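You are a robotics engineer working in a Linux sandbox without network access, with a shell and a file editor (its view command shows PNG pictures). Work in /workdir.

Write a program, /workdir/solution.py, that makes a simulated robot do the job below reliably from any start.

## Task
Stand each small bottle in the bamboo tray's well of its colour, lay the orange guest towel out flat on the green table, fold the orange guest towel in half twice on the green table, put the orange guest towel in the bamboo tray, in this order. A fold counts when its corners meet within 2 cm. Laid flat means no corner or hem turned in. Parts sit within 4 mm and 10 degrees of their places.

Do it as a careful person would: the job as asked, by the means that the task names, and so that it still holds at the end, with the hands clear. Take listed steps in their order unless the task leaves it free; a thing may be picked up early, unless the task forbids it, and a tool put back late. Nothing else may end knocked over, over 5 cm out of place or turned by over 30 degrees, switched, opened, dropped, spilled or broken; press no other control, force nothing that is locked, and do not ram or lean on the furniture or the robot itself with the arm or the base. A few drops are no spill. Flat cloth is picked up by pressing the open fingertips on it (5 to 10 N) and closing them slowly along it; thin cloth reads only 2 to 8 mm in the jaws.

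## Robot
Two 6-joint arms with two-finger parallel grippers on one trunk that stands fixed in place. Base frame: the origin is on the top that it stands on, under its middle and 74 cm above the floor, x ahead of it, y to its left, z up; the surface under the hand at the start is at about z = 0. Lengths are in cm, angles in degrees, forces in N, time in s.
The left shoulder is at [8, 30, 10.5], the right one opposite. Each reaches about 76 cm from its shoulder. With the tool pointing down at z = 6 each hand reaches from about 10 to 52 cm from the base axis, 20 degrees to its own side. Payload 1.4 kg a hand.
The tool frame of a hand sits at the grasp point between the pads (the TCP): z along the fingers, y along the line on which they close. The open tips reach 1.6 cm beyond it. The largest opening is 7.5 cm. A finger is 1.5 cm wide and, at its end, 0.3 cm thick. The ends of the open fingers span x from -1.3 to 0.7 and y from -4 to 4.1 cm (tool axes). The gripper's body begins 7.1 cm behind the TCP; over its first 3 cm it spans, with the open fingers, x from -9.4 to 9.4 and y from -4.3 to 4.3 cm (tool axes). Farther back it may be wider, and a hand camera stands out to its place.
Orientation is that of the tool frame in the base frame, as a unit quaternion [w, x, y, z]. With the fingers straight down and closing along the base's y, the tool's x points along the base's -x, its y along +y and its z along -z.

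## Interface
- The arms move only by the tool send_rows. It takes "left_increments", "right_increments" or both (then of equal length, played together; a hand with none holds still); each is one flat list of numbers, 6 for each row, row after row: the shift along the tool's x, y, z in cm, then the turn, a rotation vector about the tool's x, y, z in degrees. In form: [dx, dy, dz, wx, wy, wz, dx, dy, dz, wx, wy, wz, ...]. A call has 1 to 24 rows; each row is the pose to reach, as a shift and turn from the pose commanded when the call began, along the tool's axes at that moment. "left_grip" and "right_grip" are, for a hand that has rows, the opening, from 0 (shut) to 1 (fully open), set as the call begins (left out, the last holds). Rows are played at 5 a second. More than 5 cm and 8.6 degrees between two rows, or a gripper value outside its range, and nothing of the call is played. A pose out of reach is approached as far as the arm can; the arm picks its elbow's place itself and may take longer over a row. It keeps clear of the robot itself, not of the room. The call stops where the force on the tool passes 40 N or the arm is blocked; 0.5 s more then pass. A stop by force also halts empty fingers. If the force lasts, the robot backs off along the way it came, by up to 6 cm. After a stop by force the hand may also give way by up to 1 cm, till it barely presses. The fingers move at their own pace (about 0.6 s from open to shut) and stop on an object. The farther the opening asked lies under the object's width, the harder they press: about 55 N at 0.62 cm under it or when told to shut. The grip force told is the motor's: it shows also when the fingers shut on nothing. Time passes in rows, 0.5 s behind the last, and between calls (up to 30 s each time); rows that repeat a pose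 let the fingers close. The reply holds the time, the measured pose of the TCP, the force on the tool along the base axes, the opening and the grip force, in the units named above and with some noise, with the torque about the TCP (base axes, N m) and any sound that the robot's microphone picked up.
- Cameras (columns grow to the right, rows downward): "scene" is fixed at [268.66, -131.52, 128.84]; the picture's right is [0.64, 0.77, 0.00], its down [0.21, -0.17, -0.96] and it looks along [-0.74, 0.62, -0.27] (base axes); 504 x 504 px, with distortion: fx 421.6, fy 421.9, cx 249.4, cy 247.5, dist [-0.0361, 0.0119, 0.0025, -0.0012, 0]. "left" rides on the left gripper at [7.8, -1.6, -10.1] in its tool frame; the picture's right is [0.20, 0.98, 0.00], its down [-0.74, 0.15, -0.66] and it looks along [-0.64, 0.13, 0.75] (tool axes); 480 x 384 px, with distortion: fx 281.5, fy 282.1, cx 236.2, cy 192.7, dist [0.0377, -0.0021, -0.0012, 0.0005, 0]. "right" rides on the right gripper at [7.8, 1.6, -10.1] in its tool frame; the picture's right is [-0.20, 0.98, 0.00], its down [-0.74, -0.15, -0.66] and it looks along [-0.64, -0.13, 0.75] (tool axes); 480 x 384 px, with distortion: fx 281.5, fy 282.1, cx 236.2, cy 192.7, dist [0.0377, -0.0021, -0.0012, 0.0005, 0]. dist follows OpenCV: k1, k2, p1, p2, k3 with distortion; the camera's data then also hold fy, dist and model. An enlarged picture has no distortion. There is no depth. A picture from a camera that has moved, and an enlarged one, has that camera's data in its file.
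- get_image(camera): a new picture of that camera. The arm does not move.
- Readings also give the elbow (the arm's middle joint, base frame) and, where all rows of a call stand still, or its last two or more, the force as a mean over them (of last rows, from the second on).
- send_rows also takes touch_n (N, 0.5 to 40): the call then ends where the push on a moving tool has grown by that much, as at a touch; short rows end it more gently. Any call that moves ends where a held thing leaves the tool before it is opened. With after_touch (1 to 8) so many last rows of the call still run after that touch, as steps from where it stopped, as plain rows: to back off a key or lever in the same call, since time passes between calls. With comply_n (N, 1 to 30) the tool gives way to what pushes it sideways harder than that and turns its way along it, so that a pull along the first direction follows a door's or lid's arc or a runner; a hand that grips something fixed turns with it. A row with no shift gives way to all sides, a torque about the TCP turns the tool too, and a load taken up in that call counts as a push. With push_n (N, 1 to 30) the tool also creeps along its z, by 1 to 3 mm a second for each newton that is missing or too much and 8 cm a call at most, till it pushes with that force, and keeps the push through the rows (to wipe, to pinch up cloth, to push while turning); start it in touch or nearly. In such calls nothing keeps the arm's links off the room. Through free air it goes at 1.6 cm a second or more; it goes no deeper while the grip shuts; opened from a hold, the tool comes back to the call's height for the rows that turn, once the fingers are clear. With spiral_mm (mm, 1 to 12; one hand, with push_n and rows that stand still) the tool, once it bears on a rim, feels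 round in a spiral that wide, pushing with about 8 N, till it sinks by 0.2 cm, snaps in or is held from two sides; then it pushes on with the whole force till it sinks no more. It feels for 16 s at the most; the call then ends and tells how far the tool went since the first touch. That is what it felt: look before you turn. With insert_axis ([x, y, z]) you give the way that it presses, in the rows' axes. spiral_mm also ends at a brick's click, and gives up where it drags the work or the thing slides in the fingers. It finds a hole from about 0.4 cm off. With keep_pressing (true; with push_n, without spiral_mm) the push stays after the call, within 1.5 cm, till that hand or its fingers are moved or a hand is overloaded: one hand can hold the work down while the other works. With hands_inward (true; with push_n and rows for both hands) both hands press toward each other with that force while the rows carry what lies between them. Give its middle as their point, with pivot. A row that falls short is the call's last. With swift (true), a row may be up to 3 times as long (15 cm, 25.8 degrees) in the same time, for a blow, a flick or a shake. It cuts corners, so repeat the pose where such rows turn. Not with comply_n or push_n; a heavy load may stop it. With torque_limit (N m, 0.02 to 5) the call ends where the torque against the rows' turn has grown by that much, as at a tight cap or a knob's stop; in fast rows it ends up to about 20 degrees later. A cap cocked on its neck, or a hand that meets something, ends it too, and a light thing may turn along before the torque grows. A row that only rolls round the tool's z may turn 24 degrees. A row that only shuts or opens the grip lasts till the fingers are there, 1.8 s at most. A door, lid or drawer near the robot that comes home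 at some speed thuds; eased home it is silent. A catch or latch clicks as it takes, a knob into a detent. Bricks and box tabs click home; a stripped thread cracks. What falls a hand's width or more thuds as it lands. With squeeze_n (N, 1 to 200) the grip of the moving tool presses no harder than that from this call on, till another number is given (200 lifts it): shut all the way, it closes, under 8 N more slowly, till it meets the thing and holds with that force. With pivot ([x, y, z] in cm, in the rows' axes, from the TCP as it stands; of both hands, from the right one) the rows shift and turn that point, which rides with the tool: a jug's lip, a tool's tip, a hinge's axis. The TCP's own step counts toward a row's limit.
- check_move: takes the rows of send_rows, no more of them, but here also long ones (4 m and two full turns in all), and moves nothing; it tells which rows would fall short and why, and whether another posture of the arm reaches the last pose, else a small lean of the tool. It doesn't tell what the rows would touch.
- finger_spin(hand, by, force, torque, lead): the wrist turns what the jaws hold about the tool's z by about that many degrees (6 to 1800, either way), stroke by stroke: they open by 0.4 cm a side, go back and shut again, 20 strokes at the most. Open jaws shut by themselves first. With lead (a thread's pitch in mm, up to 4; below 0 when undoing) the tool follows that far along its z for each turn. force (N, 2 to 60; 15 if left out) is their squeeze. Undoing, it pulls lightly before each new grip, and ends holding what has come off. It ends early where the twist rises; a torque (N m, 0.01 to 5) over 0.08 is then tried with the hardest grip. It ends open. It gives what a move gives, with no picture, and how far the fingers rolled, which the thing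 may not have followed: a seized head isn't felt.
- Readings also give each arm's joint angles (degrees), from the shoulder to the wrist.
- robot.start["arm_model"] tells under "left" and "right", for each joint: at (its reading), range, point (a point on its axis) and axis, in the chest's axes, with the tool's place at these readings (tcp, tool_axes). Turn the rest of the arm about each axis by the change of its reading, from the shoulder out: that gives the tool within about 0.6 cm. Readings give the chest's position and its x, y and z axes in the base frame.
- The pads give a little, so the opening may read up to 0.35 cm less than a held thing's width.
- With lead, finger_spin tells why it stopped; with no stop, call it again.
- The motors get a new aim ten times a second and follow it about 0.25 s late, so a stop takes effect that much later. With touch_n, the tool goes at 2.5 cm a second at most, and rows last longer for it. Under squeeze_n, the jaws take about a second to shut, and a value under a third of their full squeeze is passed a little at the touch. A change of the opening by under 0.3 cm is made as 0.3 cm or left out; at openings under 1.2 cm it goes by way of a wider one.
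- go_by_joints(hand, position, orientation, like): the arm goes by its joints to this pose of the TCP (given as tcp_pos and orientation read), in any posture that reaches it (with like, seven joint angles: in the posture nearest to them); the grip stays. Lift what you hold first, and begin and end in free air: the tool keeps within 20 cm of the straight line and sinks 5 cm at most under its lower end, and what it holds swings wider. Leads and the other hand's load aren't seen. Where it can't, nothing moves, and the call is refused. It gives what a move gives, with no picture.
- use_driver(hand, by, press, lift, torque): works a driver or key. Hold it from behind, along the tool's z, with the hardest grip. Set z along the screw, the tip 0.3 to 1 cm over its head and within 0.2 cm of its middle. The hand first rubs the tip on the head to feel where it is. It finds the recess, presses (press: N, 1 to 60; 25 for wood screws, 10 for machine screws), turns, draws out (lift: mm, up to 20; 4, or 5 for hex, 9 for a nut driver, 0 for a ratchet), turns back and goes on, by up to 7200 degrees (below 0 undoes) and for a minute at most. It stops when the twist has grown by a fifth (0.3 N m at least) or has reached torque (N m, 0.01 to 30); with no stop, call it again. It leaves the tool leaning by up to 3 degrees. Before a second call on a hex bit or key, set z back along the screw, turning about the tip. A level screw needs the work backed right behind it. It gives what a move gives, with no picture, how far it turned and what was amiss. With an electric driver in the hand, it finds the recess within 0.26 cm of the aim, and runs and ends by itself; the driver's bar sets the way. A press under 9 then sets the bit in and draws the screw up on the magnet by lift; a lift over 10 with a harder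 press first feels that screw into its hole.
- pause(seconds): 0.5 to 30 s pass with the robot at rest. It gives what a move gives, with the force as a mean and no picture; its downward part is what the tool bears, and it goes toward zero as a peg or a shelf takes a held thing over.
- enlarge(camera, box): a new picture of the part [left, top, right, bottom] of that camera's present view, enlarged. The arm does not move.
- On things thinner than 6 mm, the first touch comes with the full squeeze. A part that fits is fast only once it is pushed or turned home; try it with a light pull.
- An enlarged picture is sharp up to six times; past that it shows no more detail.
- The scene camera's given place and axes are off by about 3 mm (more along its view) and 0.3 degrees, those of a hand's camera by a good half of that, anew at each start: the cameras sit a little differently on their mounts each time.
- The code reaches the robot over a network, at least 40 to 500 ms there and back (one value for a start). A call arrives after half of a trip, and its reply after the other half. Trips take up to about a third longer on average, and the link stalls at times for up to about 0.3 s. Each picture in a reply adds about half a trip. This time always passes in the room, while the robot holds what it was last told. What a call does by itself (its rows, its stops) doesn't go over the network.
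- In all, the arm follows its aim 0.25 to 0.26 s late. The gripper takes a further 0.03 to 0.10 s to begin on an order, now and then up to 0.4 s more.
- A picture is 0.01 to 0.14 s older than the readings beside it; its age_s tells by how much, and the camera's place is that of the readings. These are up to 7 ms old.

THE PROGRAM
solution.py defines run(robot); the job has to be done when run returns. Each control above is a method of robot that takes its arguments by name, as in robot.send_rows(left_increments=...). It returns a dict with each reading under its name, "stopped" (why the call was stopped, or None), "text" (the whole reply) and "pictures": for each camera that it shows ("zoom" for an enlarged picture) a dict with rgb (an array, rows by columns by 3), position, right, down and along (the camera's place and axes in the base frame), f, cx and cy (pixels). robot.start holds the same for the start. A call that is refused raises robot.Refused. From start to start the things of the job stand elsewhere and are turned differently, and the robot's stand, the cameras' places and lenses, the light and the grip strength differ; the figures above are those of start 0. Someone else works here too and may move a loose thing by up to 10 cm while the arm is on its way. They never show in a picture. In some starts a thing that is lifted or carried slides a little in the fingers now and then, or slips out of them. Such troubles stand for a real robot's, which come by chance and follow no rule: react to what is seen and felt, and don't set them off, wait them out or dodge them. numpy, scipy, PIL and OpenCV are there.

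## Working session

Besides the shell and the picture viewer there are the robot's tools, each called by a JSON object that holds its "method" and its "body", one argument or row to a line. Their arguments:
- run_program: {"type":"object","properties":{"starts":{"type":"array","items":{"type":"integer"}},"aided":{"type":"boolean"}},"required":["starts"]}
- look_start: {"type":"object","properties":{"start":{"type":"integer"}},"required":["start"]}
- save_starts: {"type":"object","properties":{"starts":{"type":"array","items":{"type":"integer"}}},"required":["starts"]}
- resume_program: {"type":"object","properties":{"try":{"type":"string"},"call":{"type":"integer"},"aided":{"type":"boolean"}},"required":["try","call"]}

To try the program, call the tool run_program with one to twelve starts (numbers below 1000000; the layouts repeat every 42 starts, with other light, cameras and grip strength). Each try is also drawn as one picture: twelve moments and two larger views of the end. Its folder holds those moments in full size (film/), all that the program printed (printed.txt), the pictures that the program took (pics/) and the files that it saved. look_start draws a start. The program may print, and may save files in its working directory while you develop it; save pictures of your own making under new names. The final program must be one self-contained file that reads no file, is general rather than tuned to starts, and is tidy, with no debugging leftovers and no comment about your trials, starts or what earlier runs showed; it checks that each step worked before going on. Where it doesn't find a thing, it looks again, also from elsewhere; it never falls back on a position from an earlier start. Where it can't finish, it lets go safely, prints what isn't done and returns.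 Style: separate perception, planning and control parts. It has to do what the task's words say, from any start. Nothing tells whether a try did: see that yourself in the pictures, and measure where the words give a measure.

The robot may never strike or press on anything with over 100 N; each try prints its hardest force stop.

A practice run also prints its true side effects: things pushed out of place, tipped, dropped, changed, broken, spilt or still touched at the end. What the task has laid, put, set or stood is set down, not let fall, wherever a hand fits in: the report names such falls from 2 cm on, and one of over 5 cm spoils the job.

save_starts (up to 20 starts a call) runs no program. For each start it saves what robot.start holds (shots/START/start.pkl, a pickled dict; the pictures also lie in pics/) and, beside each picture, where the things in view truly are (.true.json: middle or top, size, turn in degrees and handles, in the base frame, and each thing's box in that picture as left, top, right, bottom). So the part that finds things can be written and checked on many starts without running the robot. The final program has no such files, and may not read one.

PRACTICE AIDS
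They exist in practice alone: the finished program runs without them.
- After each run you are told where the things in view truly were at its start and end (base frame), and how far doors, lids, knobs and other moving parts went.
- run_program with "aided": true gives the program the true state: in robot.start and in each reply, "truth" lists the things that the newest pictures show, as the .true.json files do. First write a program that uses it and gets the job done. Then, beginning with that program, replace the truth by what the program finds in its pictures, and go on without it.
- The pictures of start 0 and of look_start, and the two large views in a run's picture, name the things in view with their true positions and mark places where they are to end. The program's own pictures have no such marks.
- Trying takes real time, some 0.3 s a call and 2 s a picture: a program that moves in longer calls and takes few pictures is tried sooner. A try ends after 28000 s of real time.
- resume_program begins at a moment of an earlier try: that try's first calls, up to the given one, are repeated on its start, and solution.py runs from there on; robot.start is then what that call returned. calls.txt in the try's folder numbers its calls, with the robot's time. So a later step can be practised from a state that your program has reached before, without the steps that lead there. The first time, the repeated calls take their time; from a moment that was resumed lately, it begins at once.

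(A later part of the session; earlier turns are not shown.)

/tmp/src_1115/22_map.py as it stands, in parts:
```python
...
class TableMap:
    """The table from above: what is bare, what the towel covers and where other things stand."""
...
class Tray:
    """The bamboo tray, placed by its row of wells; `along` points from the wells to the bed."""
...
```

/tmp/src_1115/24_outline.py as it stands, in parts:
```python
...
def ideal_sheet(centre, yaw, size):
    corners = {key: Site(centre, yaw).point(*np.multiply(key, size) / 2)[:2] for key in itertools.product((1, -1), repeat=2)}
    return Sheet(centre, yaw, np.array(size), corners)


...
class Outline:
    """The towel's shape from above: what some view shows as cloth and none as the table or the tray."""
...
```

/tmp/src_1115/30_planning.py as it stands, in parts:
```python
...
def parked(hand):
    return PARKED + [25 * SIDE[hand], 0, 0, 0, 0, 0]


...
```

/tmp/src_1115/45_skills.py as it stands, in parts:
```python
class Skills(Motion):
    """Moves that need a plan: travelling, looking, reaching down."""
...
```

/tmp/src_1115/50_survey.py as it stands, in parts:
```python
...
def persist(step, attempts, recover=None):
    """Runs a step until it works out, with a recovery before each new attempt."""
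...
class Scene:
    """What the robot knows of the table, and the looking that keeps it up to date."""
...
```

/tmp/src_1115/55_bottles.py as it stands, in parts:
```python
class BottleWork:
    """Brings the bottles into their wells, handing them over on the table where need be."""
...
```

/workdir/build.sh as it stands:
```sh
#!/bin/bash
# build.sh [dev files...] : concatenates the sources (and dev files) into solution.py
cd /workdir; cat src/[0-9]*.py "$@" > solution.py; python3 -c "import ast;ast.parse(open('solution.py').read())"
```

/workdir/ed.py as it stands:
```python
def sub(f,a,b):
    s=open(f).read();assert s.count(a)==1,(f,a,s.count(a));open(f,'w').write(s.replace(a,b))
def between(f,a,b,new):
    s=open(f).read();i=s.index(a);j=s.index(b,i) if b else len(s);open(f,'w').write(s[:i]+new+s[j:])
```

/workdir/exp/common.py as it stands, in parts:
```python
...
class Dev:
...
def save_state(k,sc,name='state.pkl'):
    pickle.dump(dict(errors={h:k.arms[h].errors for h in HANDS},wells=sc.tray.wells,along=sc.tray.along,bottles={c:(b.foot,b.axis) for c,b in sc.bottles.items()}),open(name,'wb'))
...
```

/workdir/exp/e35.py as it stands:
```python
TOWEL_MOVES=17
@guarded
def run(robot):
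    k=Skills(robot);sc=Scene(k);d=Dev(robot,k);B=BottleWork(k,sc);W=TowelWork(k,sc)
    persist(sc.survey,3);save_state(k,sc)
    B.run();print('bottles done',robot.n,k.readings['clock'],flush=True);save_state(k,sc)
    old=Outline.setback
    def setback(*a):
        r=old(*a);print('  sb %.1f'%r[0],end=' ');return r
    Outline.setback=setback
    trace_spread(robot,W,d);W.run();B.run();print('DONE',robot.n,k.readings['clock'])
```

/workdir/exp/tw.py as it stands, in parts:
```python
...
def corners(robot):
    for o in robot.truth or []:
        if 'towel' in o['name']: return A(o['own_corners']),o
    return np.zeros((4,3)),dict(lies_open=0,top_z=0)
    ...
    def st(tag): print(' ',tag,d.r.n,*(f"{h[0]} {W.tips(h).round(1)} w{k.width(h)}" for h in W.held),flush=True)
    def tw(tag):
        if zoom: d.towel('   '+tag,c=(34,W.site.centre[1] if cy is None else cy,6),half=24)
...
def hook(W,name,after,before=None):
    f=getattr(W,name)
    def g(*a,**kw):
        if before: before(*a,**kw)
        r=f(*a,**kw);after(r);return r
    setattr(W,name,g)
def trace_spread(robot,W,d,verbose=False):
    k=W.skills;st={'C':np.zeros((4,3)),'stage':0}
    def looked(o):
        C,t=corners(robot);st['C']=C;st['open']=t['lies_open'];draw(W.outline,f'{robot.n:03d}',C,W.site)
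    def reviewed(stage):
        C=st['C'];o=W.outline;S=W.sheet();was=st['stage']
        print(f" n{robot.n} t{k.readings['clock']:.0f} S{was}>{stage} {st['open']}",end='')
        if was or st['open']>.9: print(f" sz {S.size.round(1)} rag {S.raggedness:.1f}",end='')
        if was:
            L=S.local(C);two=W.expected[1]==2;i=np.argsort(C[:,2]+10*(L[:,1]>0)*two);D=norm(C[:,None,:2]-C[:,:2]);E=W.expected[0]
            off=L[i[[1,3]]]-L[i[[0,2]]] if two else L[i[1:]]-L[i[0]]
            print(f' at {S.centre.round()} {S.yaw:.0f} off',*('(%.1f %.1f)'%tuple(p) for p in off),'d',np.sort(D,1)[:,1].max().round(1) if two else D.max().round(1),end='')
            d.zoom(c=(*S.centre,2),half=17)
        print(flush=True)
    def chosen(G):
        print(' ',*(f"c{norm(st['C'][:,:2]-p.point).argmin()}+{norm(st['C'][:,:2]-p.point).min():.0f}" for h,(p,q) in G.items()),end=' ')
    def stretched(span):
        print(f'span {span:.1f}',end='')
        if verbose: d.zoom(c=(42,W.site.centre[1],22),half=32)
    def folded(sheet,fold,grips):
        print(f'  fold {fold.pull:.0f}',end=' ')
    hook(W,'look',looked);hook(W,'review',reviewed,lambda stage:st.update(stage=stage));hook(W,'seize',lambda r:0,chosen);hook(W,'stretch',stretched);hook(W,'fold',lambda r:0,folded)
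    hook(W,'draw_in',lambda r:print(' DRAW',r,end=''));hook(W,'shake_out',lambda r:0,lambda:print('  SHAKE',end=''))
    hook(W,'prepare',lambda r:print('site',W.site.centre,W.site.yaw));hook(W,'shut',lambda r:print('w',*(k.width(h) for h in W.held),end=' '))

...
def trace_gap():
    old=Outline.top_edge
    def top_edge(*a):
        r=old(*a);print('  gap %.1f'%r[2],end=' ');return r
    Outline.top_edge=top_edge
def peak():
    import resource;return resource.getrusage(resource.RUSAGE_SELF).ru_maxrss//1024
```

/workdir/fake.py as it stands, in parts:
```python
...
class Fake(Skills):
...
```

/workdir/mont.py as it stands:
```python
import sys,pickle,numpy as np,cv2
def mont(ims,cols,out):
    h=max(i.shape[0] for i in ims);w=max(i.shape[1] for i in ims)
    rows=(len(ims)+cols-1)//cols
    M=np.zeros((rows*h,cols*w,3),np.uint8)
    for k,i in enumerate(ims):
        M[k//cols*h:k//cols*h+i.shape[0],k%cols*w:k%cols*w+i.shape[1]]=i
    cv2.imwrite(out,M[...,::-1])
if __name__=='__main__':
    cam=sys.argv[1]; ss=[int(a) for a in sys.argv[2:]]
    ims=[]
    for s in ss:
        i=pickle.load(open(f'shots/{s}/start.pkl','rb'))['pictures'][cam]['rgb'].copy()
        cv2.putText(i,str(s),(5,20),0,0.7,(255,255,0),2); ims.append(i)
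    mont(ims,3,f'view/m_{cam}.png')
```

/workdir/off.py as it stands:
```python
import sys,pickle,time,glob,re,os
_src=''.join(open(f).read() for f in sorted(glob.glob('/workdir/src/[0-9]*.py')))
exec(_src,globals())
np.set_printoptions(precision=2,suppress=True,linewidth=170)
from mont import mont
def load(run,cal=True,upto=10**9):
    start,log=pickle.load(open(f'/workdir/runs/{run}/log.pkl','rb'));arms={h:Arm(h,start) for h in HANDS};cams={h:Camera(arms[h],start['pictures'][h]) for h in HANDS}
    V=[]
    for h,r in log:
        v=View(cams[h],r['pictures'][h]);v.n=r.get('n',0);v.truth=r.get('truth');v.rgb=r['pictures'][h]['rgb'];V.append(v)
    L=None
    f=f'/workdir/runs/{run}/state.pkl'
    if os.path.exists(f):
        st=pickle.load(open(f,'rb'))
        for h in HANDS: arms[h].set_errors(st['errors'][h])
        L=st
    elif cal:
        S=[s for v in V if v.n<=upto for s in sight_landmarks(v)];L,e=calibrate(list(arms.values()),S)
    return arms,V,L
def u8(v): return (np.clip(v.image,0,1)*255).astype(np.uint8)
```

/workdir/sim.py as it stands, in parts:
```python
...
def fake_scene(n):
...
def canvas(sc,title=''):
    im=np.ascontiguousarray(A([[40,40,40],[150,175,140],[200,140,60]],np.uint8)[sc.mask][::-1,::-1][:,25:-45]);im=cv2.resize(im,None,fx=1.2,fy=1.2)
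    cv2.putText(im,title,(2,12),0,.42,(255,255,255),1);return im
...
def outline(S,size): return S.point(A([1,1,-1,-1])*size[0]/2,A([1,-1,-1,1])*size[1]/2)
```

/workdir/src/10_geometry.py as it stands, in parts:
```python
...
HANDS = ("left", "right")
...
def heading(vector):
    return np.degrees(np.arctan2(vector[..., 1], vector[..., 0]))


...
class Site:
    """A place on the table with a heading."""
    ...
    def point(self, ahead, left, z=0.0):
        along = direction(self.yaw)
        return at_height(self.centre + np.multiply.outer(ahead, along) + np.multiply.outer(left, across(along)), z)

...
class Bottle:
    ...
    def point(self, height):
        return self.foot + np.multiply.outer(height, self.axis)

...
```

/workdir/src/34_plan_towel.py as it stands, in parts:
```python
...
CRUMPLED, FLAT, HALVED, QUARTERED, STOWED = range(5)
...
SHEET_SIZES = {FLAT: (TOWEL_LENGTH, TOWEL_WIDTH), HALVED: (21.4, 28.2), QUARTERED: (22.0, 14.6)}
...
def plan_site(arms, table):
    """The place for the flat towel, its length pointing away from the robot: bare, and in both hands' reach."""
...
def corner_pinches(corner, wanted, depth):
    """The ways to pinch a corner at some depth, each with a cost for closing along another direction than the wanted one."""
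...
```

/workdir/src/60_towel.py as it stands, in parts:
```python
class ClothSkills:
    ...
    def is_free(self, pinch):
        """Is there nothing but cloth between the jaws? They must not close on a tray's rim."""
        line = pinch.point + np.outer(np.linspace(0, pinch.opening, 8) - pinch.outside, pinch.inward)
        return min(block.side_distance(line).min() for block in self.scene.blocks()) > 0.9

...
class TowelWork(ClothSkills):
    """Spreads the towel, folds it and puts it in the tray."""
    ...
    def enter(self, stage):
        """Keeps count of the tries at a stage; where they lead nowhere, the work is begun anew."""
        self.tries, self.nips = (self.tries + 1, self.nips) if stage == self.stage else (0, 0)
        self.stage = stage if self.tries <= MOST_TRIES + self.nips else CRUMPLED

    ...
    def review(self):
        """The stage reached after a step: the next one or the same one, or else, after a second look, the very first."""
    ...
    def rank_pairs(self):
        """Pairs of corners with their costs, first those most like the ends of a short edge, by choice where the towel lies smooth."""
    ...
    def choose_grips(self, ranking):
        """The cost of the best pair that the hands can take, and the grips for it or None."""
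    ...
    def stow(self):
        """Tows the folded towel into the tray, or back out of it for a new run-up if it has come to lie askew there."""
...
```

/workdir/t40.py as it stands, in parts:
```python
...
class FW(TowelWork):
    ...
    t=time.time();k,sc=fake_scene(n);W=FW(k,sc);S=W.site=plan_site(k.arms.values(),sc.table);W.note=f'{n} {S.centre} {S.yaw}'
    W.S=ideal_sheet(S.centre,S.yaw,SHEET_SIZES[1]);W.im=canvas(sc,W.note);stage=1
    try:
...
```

```bash
cd /workdir && export OMP_NUM_THREADS=1 && sed -i 's/SHEET_SIZES\[1\]/SHEET_SIZES[FLAT]/' t40.py && cat > t93.py <<'E'
from sim import *
exec(open('t40.py').read().split('for n in eval')[0].split('from sim import *')[1])
for n in eval(sys.argv[1]):
    k,sc=fake_scene(n);W=FW(k,sc);W.site=plan_site(k.arms.values(),sc.table);W.note=f'{n}';W.im=canvas(sc,W.note);tr=sc.tray
    bed=Site(tr.bed,heading(tr.along));W.S=ideal_sheet(bed.point(2,2)[:2],bed.yaw+35,SHEET_SIZES[3])
    try:
        for i in range(2):
            W.stow();W.S=W.expected[0];W.note+=f' {W.S.centre.round()} {W.S.yaw:.0f}'
            for h in HANDS: k.q[h]=parked(h)
            k.w=dict.fromkeys(HANDS,.4)
    except Setback as e: W.note+=f' FAIL {e}'
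    print(W.note,flush=True)
E
(timeout 280 python3 t40.py '[6,32,20,28,29,39,12,41,13,3,7,11]' > /tmp/a.txt 2>&1 &) ; timeout 250 python3 t93.py '[6,32,20,41,13,39]'; cat > t94.py <<'E'
from fake import *
import off
arms,V,L=off.load('072_start74')
scan=[v for v in V if v.n<=30]
k=Fake();sc=Scene(k);sc.table=TableMap(scan);sc.tray=Tray(L['wells'],scan);sc.bottles={}
W=TowelWork(k,sc);W.site=Site(np.array([35.,-21]),15);W.expected=ideal_sheet(W.site.centre,15,SHEET_SIZES[1]),1
W.outline=Outline([v for v in V if 90<=v.n<=108],sc.table)
for c in W.outline.corners[:6]:
    print(c.tip,round(c.doubt,1),[W.is_free(p) for p,_ in corner_pinches(c,np.array([1.,0]),0)])
c,g=W.choose_grips(W.rank_pairs());print(c,g and {h:p.point for h,(p,q) in g.items()})
E
timeout 200 python3 t94.py; sleep 20; cat /tmp/a.txt
```

```text
6 [l24/23 >0] [35.  8.] -10 [l-10/22 >0] [39. 32.] -10
32 [l-154/25 >3] [ 29. -13.] -7 [l-7/22 >0] [32. 11.] -7
20 [l15/24 >0] [27. -5.] -18 [l-18/22 >0] [35. 18.] -18
41 [l52/23 >0] [39. 28.] 18 [l18/22 >0] [32. 51.] 18
13 [l15/25 >0] [33.  1.] -18 [l-18/22 >0] [41. 24.] -18
39 [l23/22 >10] [22. 34.] -12 [l-12/22 >0] [27. 58.] -12
[ 48.9  -19.56] 0.6 [np.True_, np.True_, np.True_, np.True_, np.True_]
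[ 11.49 -29.31] 2.3 [np.True_, np.True_, np.True_, np.True_, np.True_]
[36.02 -0.04] 3.6 [np.False_, np.False_, np.False_, np.False_, np.True_]
[42.88  0.31] 4.0 [np.False_, np.False_, np.False_, np.False_, np.False_]
[ 20.77 -29.51] 5.9 [np.True_, np.True_, np.True_, np.True_, np.True_]
8.314002639454037 {'left': array([35.67, -1.37]), 'right': array([ 48.58, -18.12])}
6 [34.5  0. ] 0 [l-120/5 r120/9 >4/1] [40.  0.] 0 [l-90/8 >0] [33.  1.] 30 [l29/12 r31/22 >16/11] [36. -5.] 30 [l30/22 >0] [39. 32.] -10 7s
32 [ 35.  -20.5] 15 [l-105/12 r-45/12 >8/0] [ 30. -22.] 15 [l14/12 r16/22 >48/7] [ 32. -29.] 15 [l-165/23 >15] [32. 11.] -7 5s
20 [ 34.5 -18. ] 21 [l-99/16 r-39/12 >8/0] [ 37. -17.] 21 [l21/9 r23/29 >47/8] [ 40. -24.] 21 [l21/26 >0] [35. 18.] -18 4s
28 [31.5 -1.5] 0 [l-120/16 r120/5 >3/0] [39. -2.] 0 [l-90/8 >0] [36. -5.] 34 [l-146/8 r36/25 >22/17] [ 40. -11.] 34 [l34/22 >0] [37. 24.] 2 8s
29 [38.  12.5] 0 [l60/12 r120/3 >4/5] [35. 12.] 0 [l-90/8 >0] [30.  9.] 39 [l39/12 r41/22 >7/15] [35.  3.] 39 [l39/22 >0] [34. 53.] 2 7s
```

```bash
cd /workdir && cat /tmp/a.txt | tail -7 && python3 - <<'E'
from ed import *
sub('exp/tw.py',"hook(W,'review',reviewed,lambda stage:st.update(stage=stage))","hook(W,'review',reviewed,lambda:st.update(stage=W.stage))")
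open('exp/e35.py','w').write('''TOWEL_MOVES=19
@guarded
def run(robot):
    k=Skills(robot);sc=Scene(k);d=Dev(robot,k);B=BottleWork(k,sc);W=TowelWork(k,sc)
    persist(sc.survey,3);save_state(k,sc)
    B.run();print('bottles done',robot.n,k.readings['clock'],flush=True);save_state(k,sc)
    trace_gap();trace_spread(robot,W,d);W.run();B.run();print('DONE',robot.n,k.readings['clock'],'MB',peak(),flush=True)
    if k.readings['clock']<1480:
        print('UNSTOW TEST');W.stage,W.tries,W.nips=QUARTERED,2,0;W.stow();W.stage=HALVED;W.enter(W.review());W.prepare=lambda:0;W.run();print('DONE2')
''')
E
./build.sh exp/common.py exp/tw.py exp/e35.py
```

```text
20 [ 34.5 -18. ] 21 [l-99/16 r-39/12 >8/0] [ 37. -17.] 21 [l21/9 r23/29 >47/8] [ 40. -24.] 21 [l21/26 >0] [35. 18.] -18 4s
28 [31.5 -1.5] 0 [l-120/16 r120/5 >3/0] [39. -2.] 0 [l-90/8 >0] [36. -5.] 34 [l-146/8 r36/25 >22/17] [ 40. -11.] 34 [l34/22 >0] [37. 24.] 2 8s
29 [38.  12.5] 0 [l60/12 r120/3 >4/5] [35. 12.] 0 [l-90/8 >0] [30.  9.] 39 [l39/12 r41/22 >7/15] [35.  3.] 39 [l39/22 >0] [34. 53.] 2 7s
39 [38. 14.] 0 [l60/12 r120/3 >3/5] [34. 14.] 0 [l-90/8 >7] [29. 14.] 28 [l30/33 r30/37 >10/8] [32.  7.] 28 [l28/22 >0] [27. 58.] -12 5s
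12 [34.5  0. ] 0 [l-120/5 r120/9 >4/1] [40.  0.] 0 [l-90/8 >0] [33.  1.] 30 [l29/12 r31/22 >16/11] [36. -5.] 30 [l30/22 >0] [33. 36.] -5 9s
41 [37.   5.5] 0 [l-120/3 r120/12 >0/3] [39.  6.] 0 [l-90/8 >0] [32.  5.] 34 [l33/15 r35/15 >11/10] [36. -1.] 34 [l34/22 >0] [32. 51.] 18 5s
13 [38. -7.] 0 [l-120/12 r120/5 >5/0] [37. -7.] 0 [l-90/8 >0] [31. -6.] 24 [l-156/8 r25/18 >21/16] [ 34. -13.] 24 [l24/22 >0] [41. 24.] -18 6s
```

```bash
cd /workdir && export OMP_NUM_THREADS=1 && cat > t95.py <<'E'
from fake import *
import off
arms,V,L=off.load('072_start55')
scan=[v for v in V if v.n<=30]
k=Fake();sc=Scene(k);sc.table=TableMap(scan);sc.tray=Tray(L['wells'],scan);sc.bottles={};sc.find_tray=lambda:0
W=TowelWork(k,sc);W.site=Site(np.array([37.5,-7.5]),0);W.expected=ideal_sheet(W.site.centre,0,SHEET_SIZES[1]),1
ends=iter([110,155,184,209,250,275,303,341,366,366,366])
def look(t,layers=1):
    n=next(ends);vs=[v for v in V if n-16<=v.n<=n];vs=[v for v in vs if v.n>vs[-1].n-9 or 1][-3:]
    W.outline=Outline(vs,sc.table,layers);return W.outline
W.look=look;W.prepare=lambda:look(0);W.shift_seen=lambda hand,point,guess=np.zeros(2),reach=2,edges=None:guess
W.spread=lambda:0
old=W.enter
def enter(s):
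    old(s);print(W.stage,W.tries,W.nips,flush=True)
    for h in HANDS: k.q[h]=parked(h)
    k.w=dict.fromkeys(HANDS,.4)
W.enter=enter
W.run();print('done')
E
timeout 280 python3 t95.py 2>&1 | tail -20
```

```text
1 0 0
2 0 0
2 1 0
3 0 0
3 1 1
3 2 1
4 0 0
4 1 1
done
```

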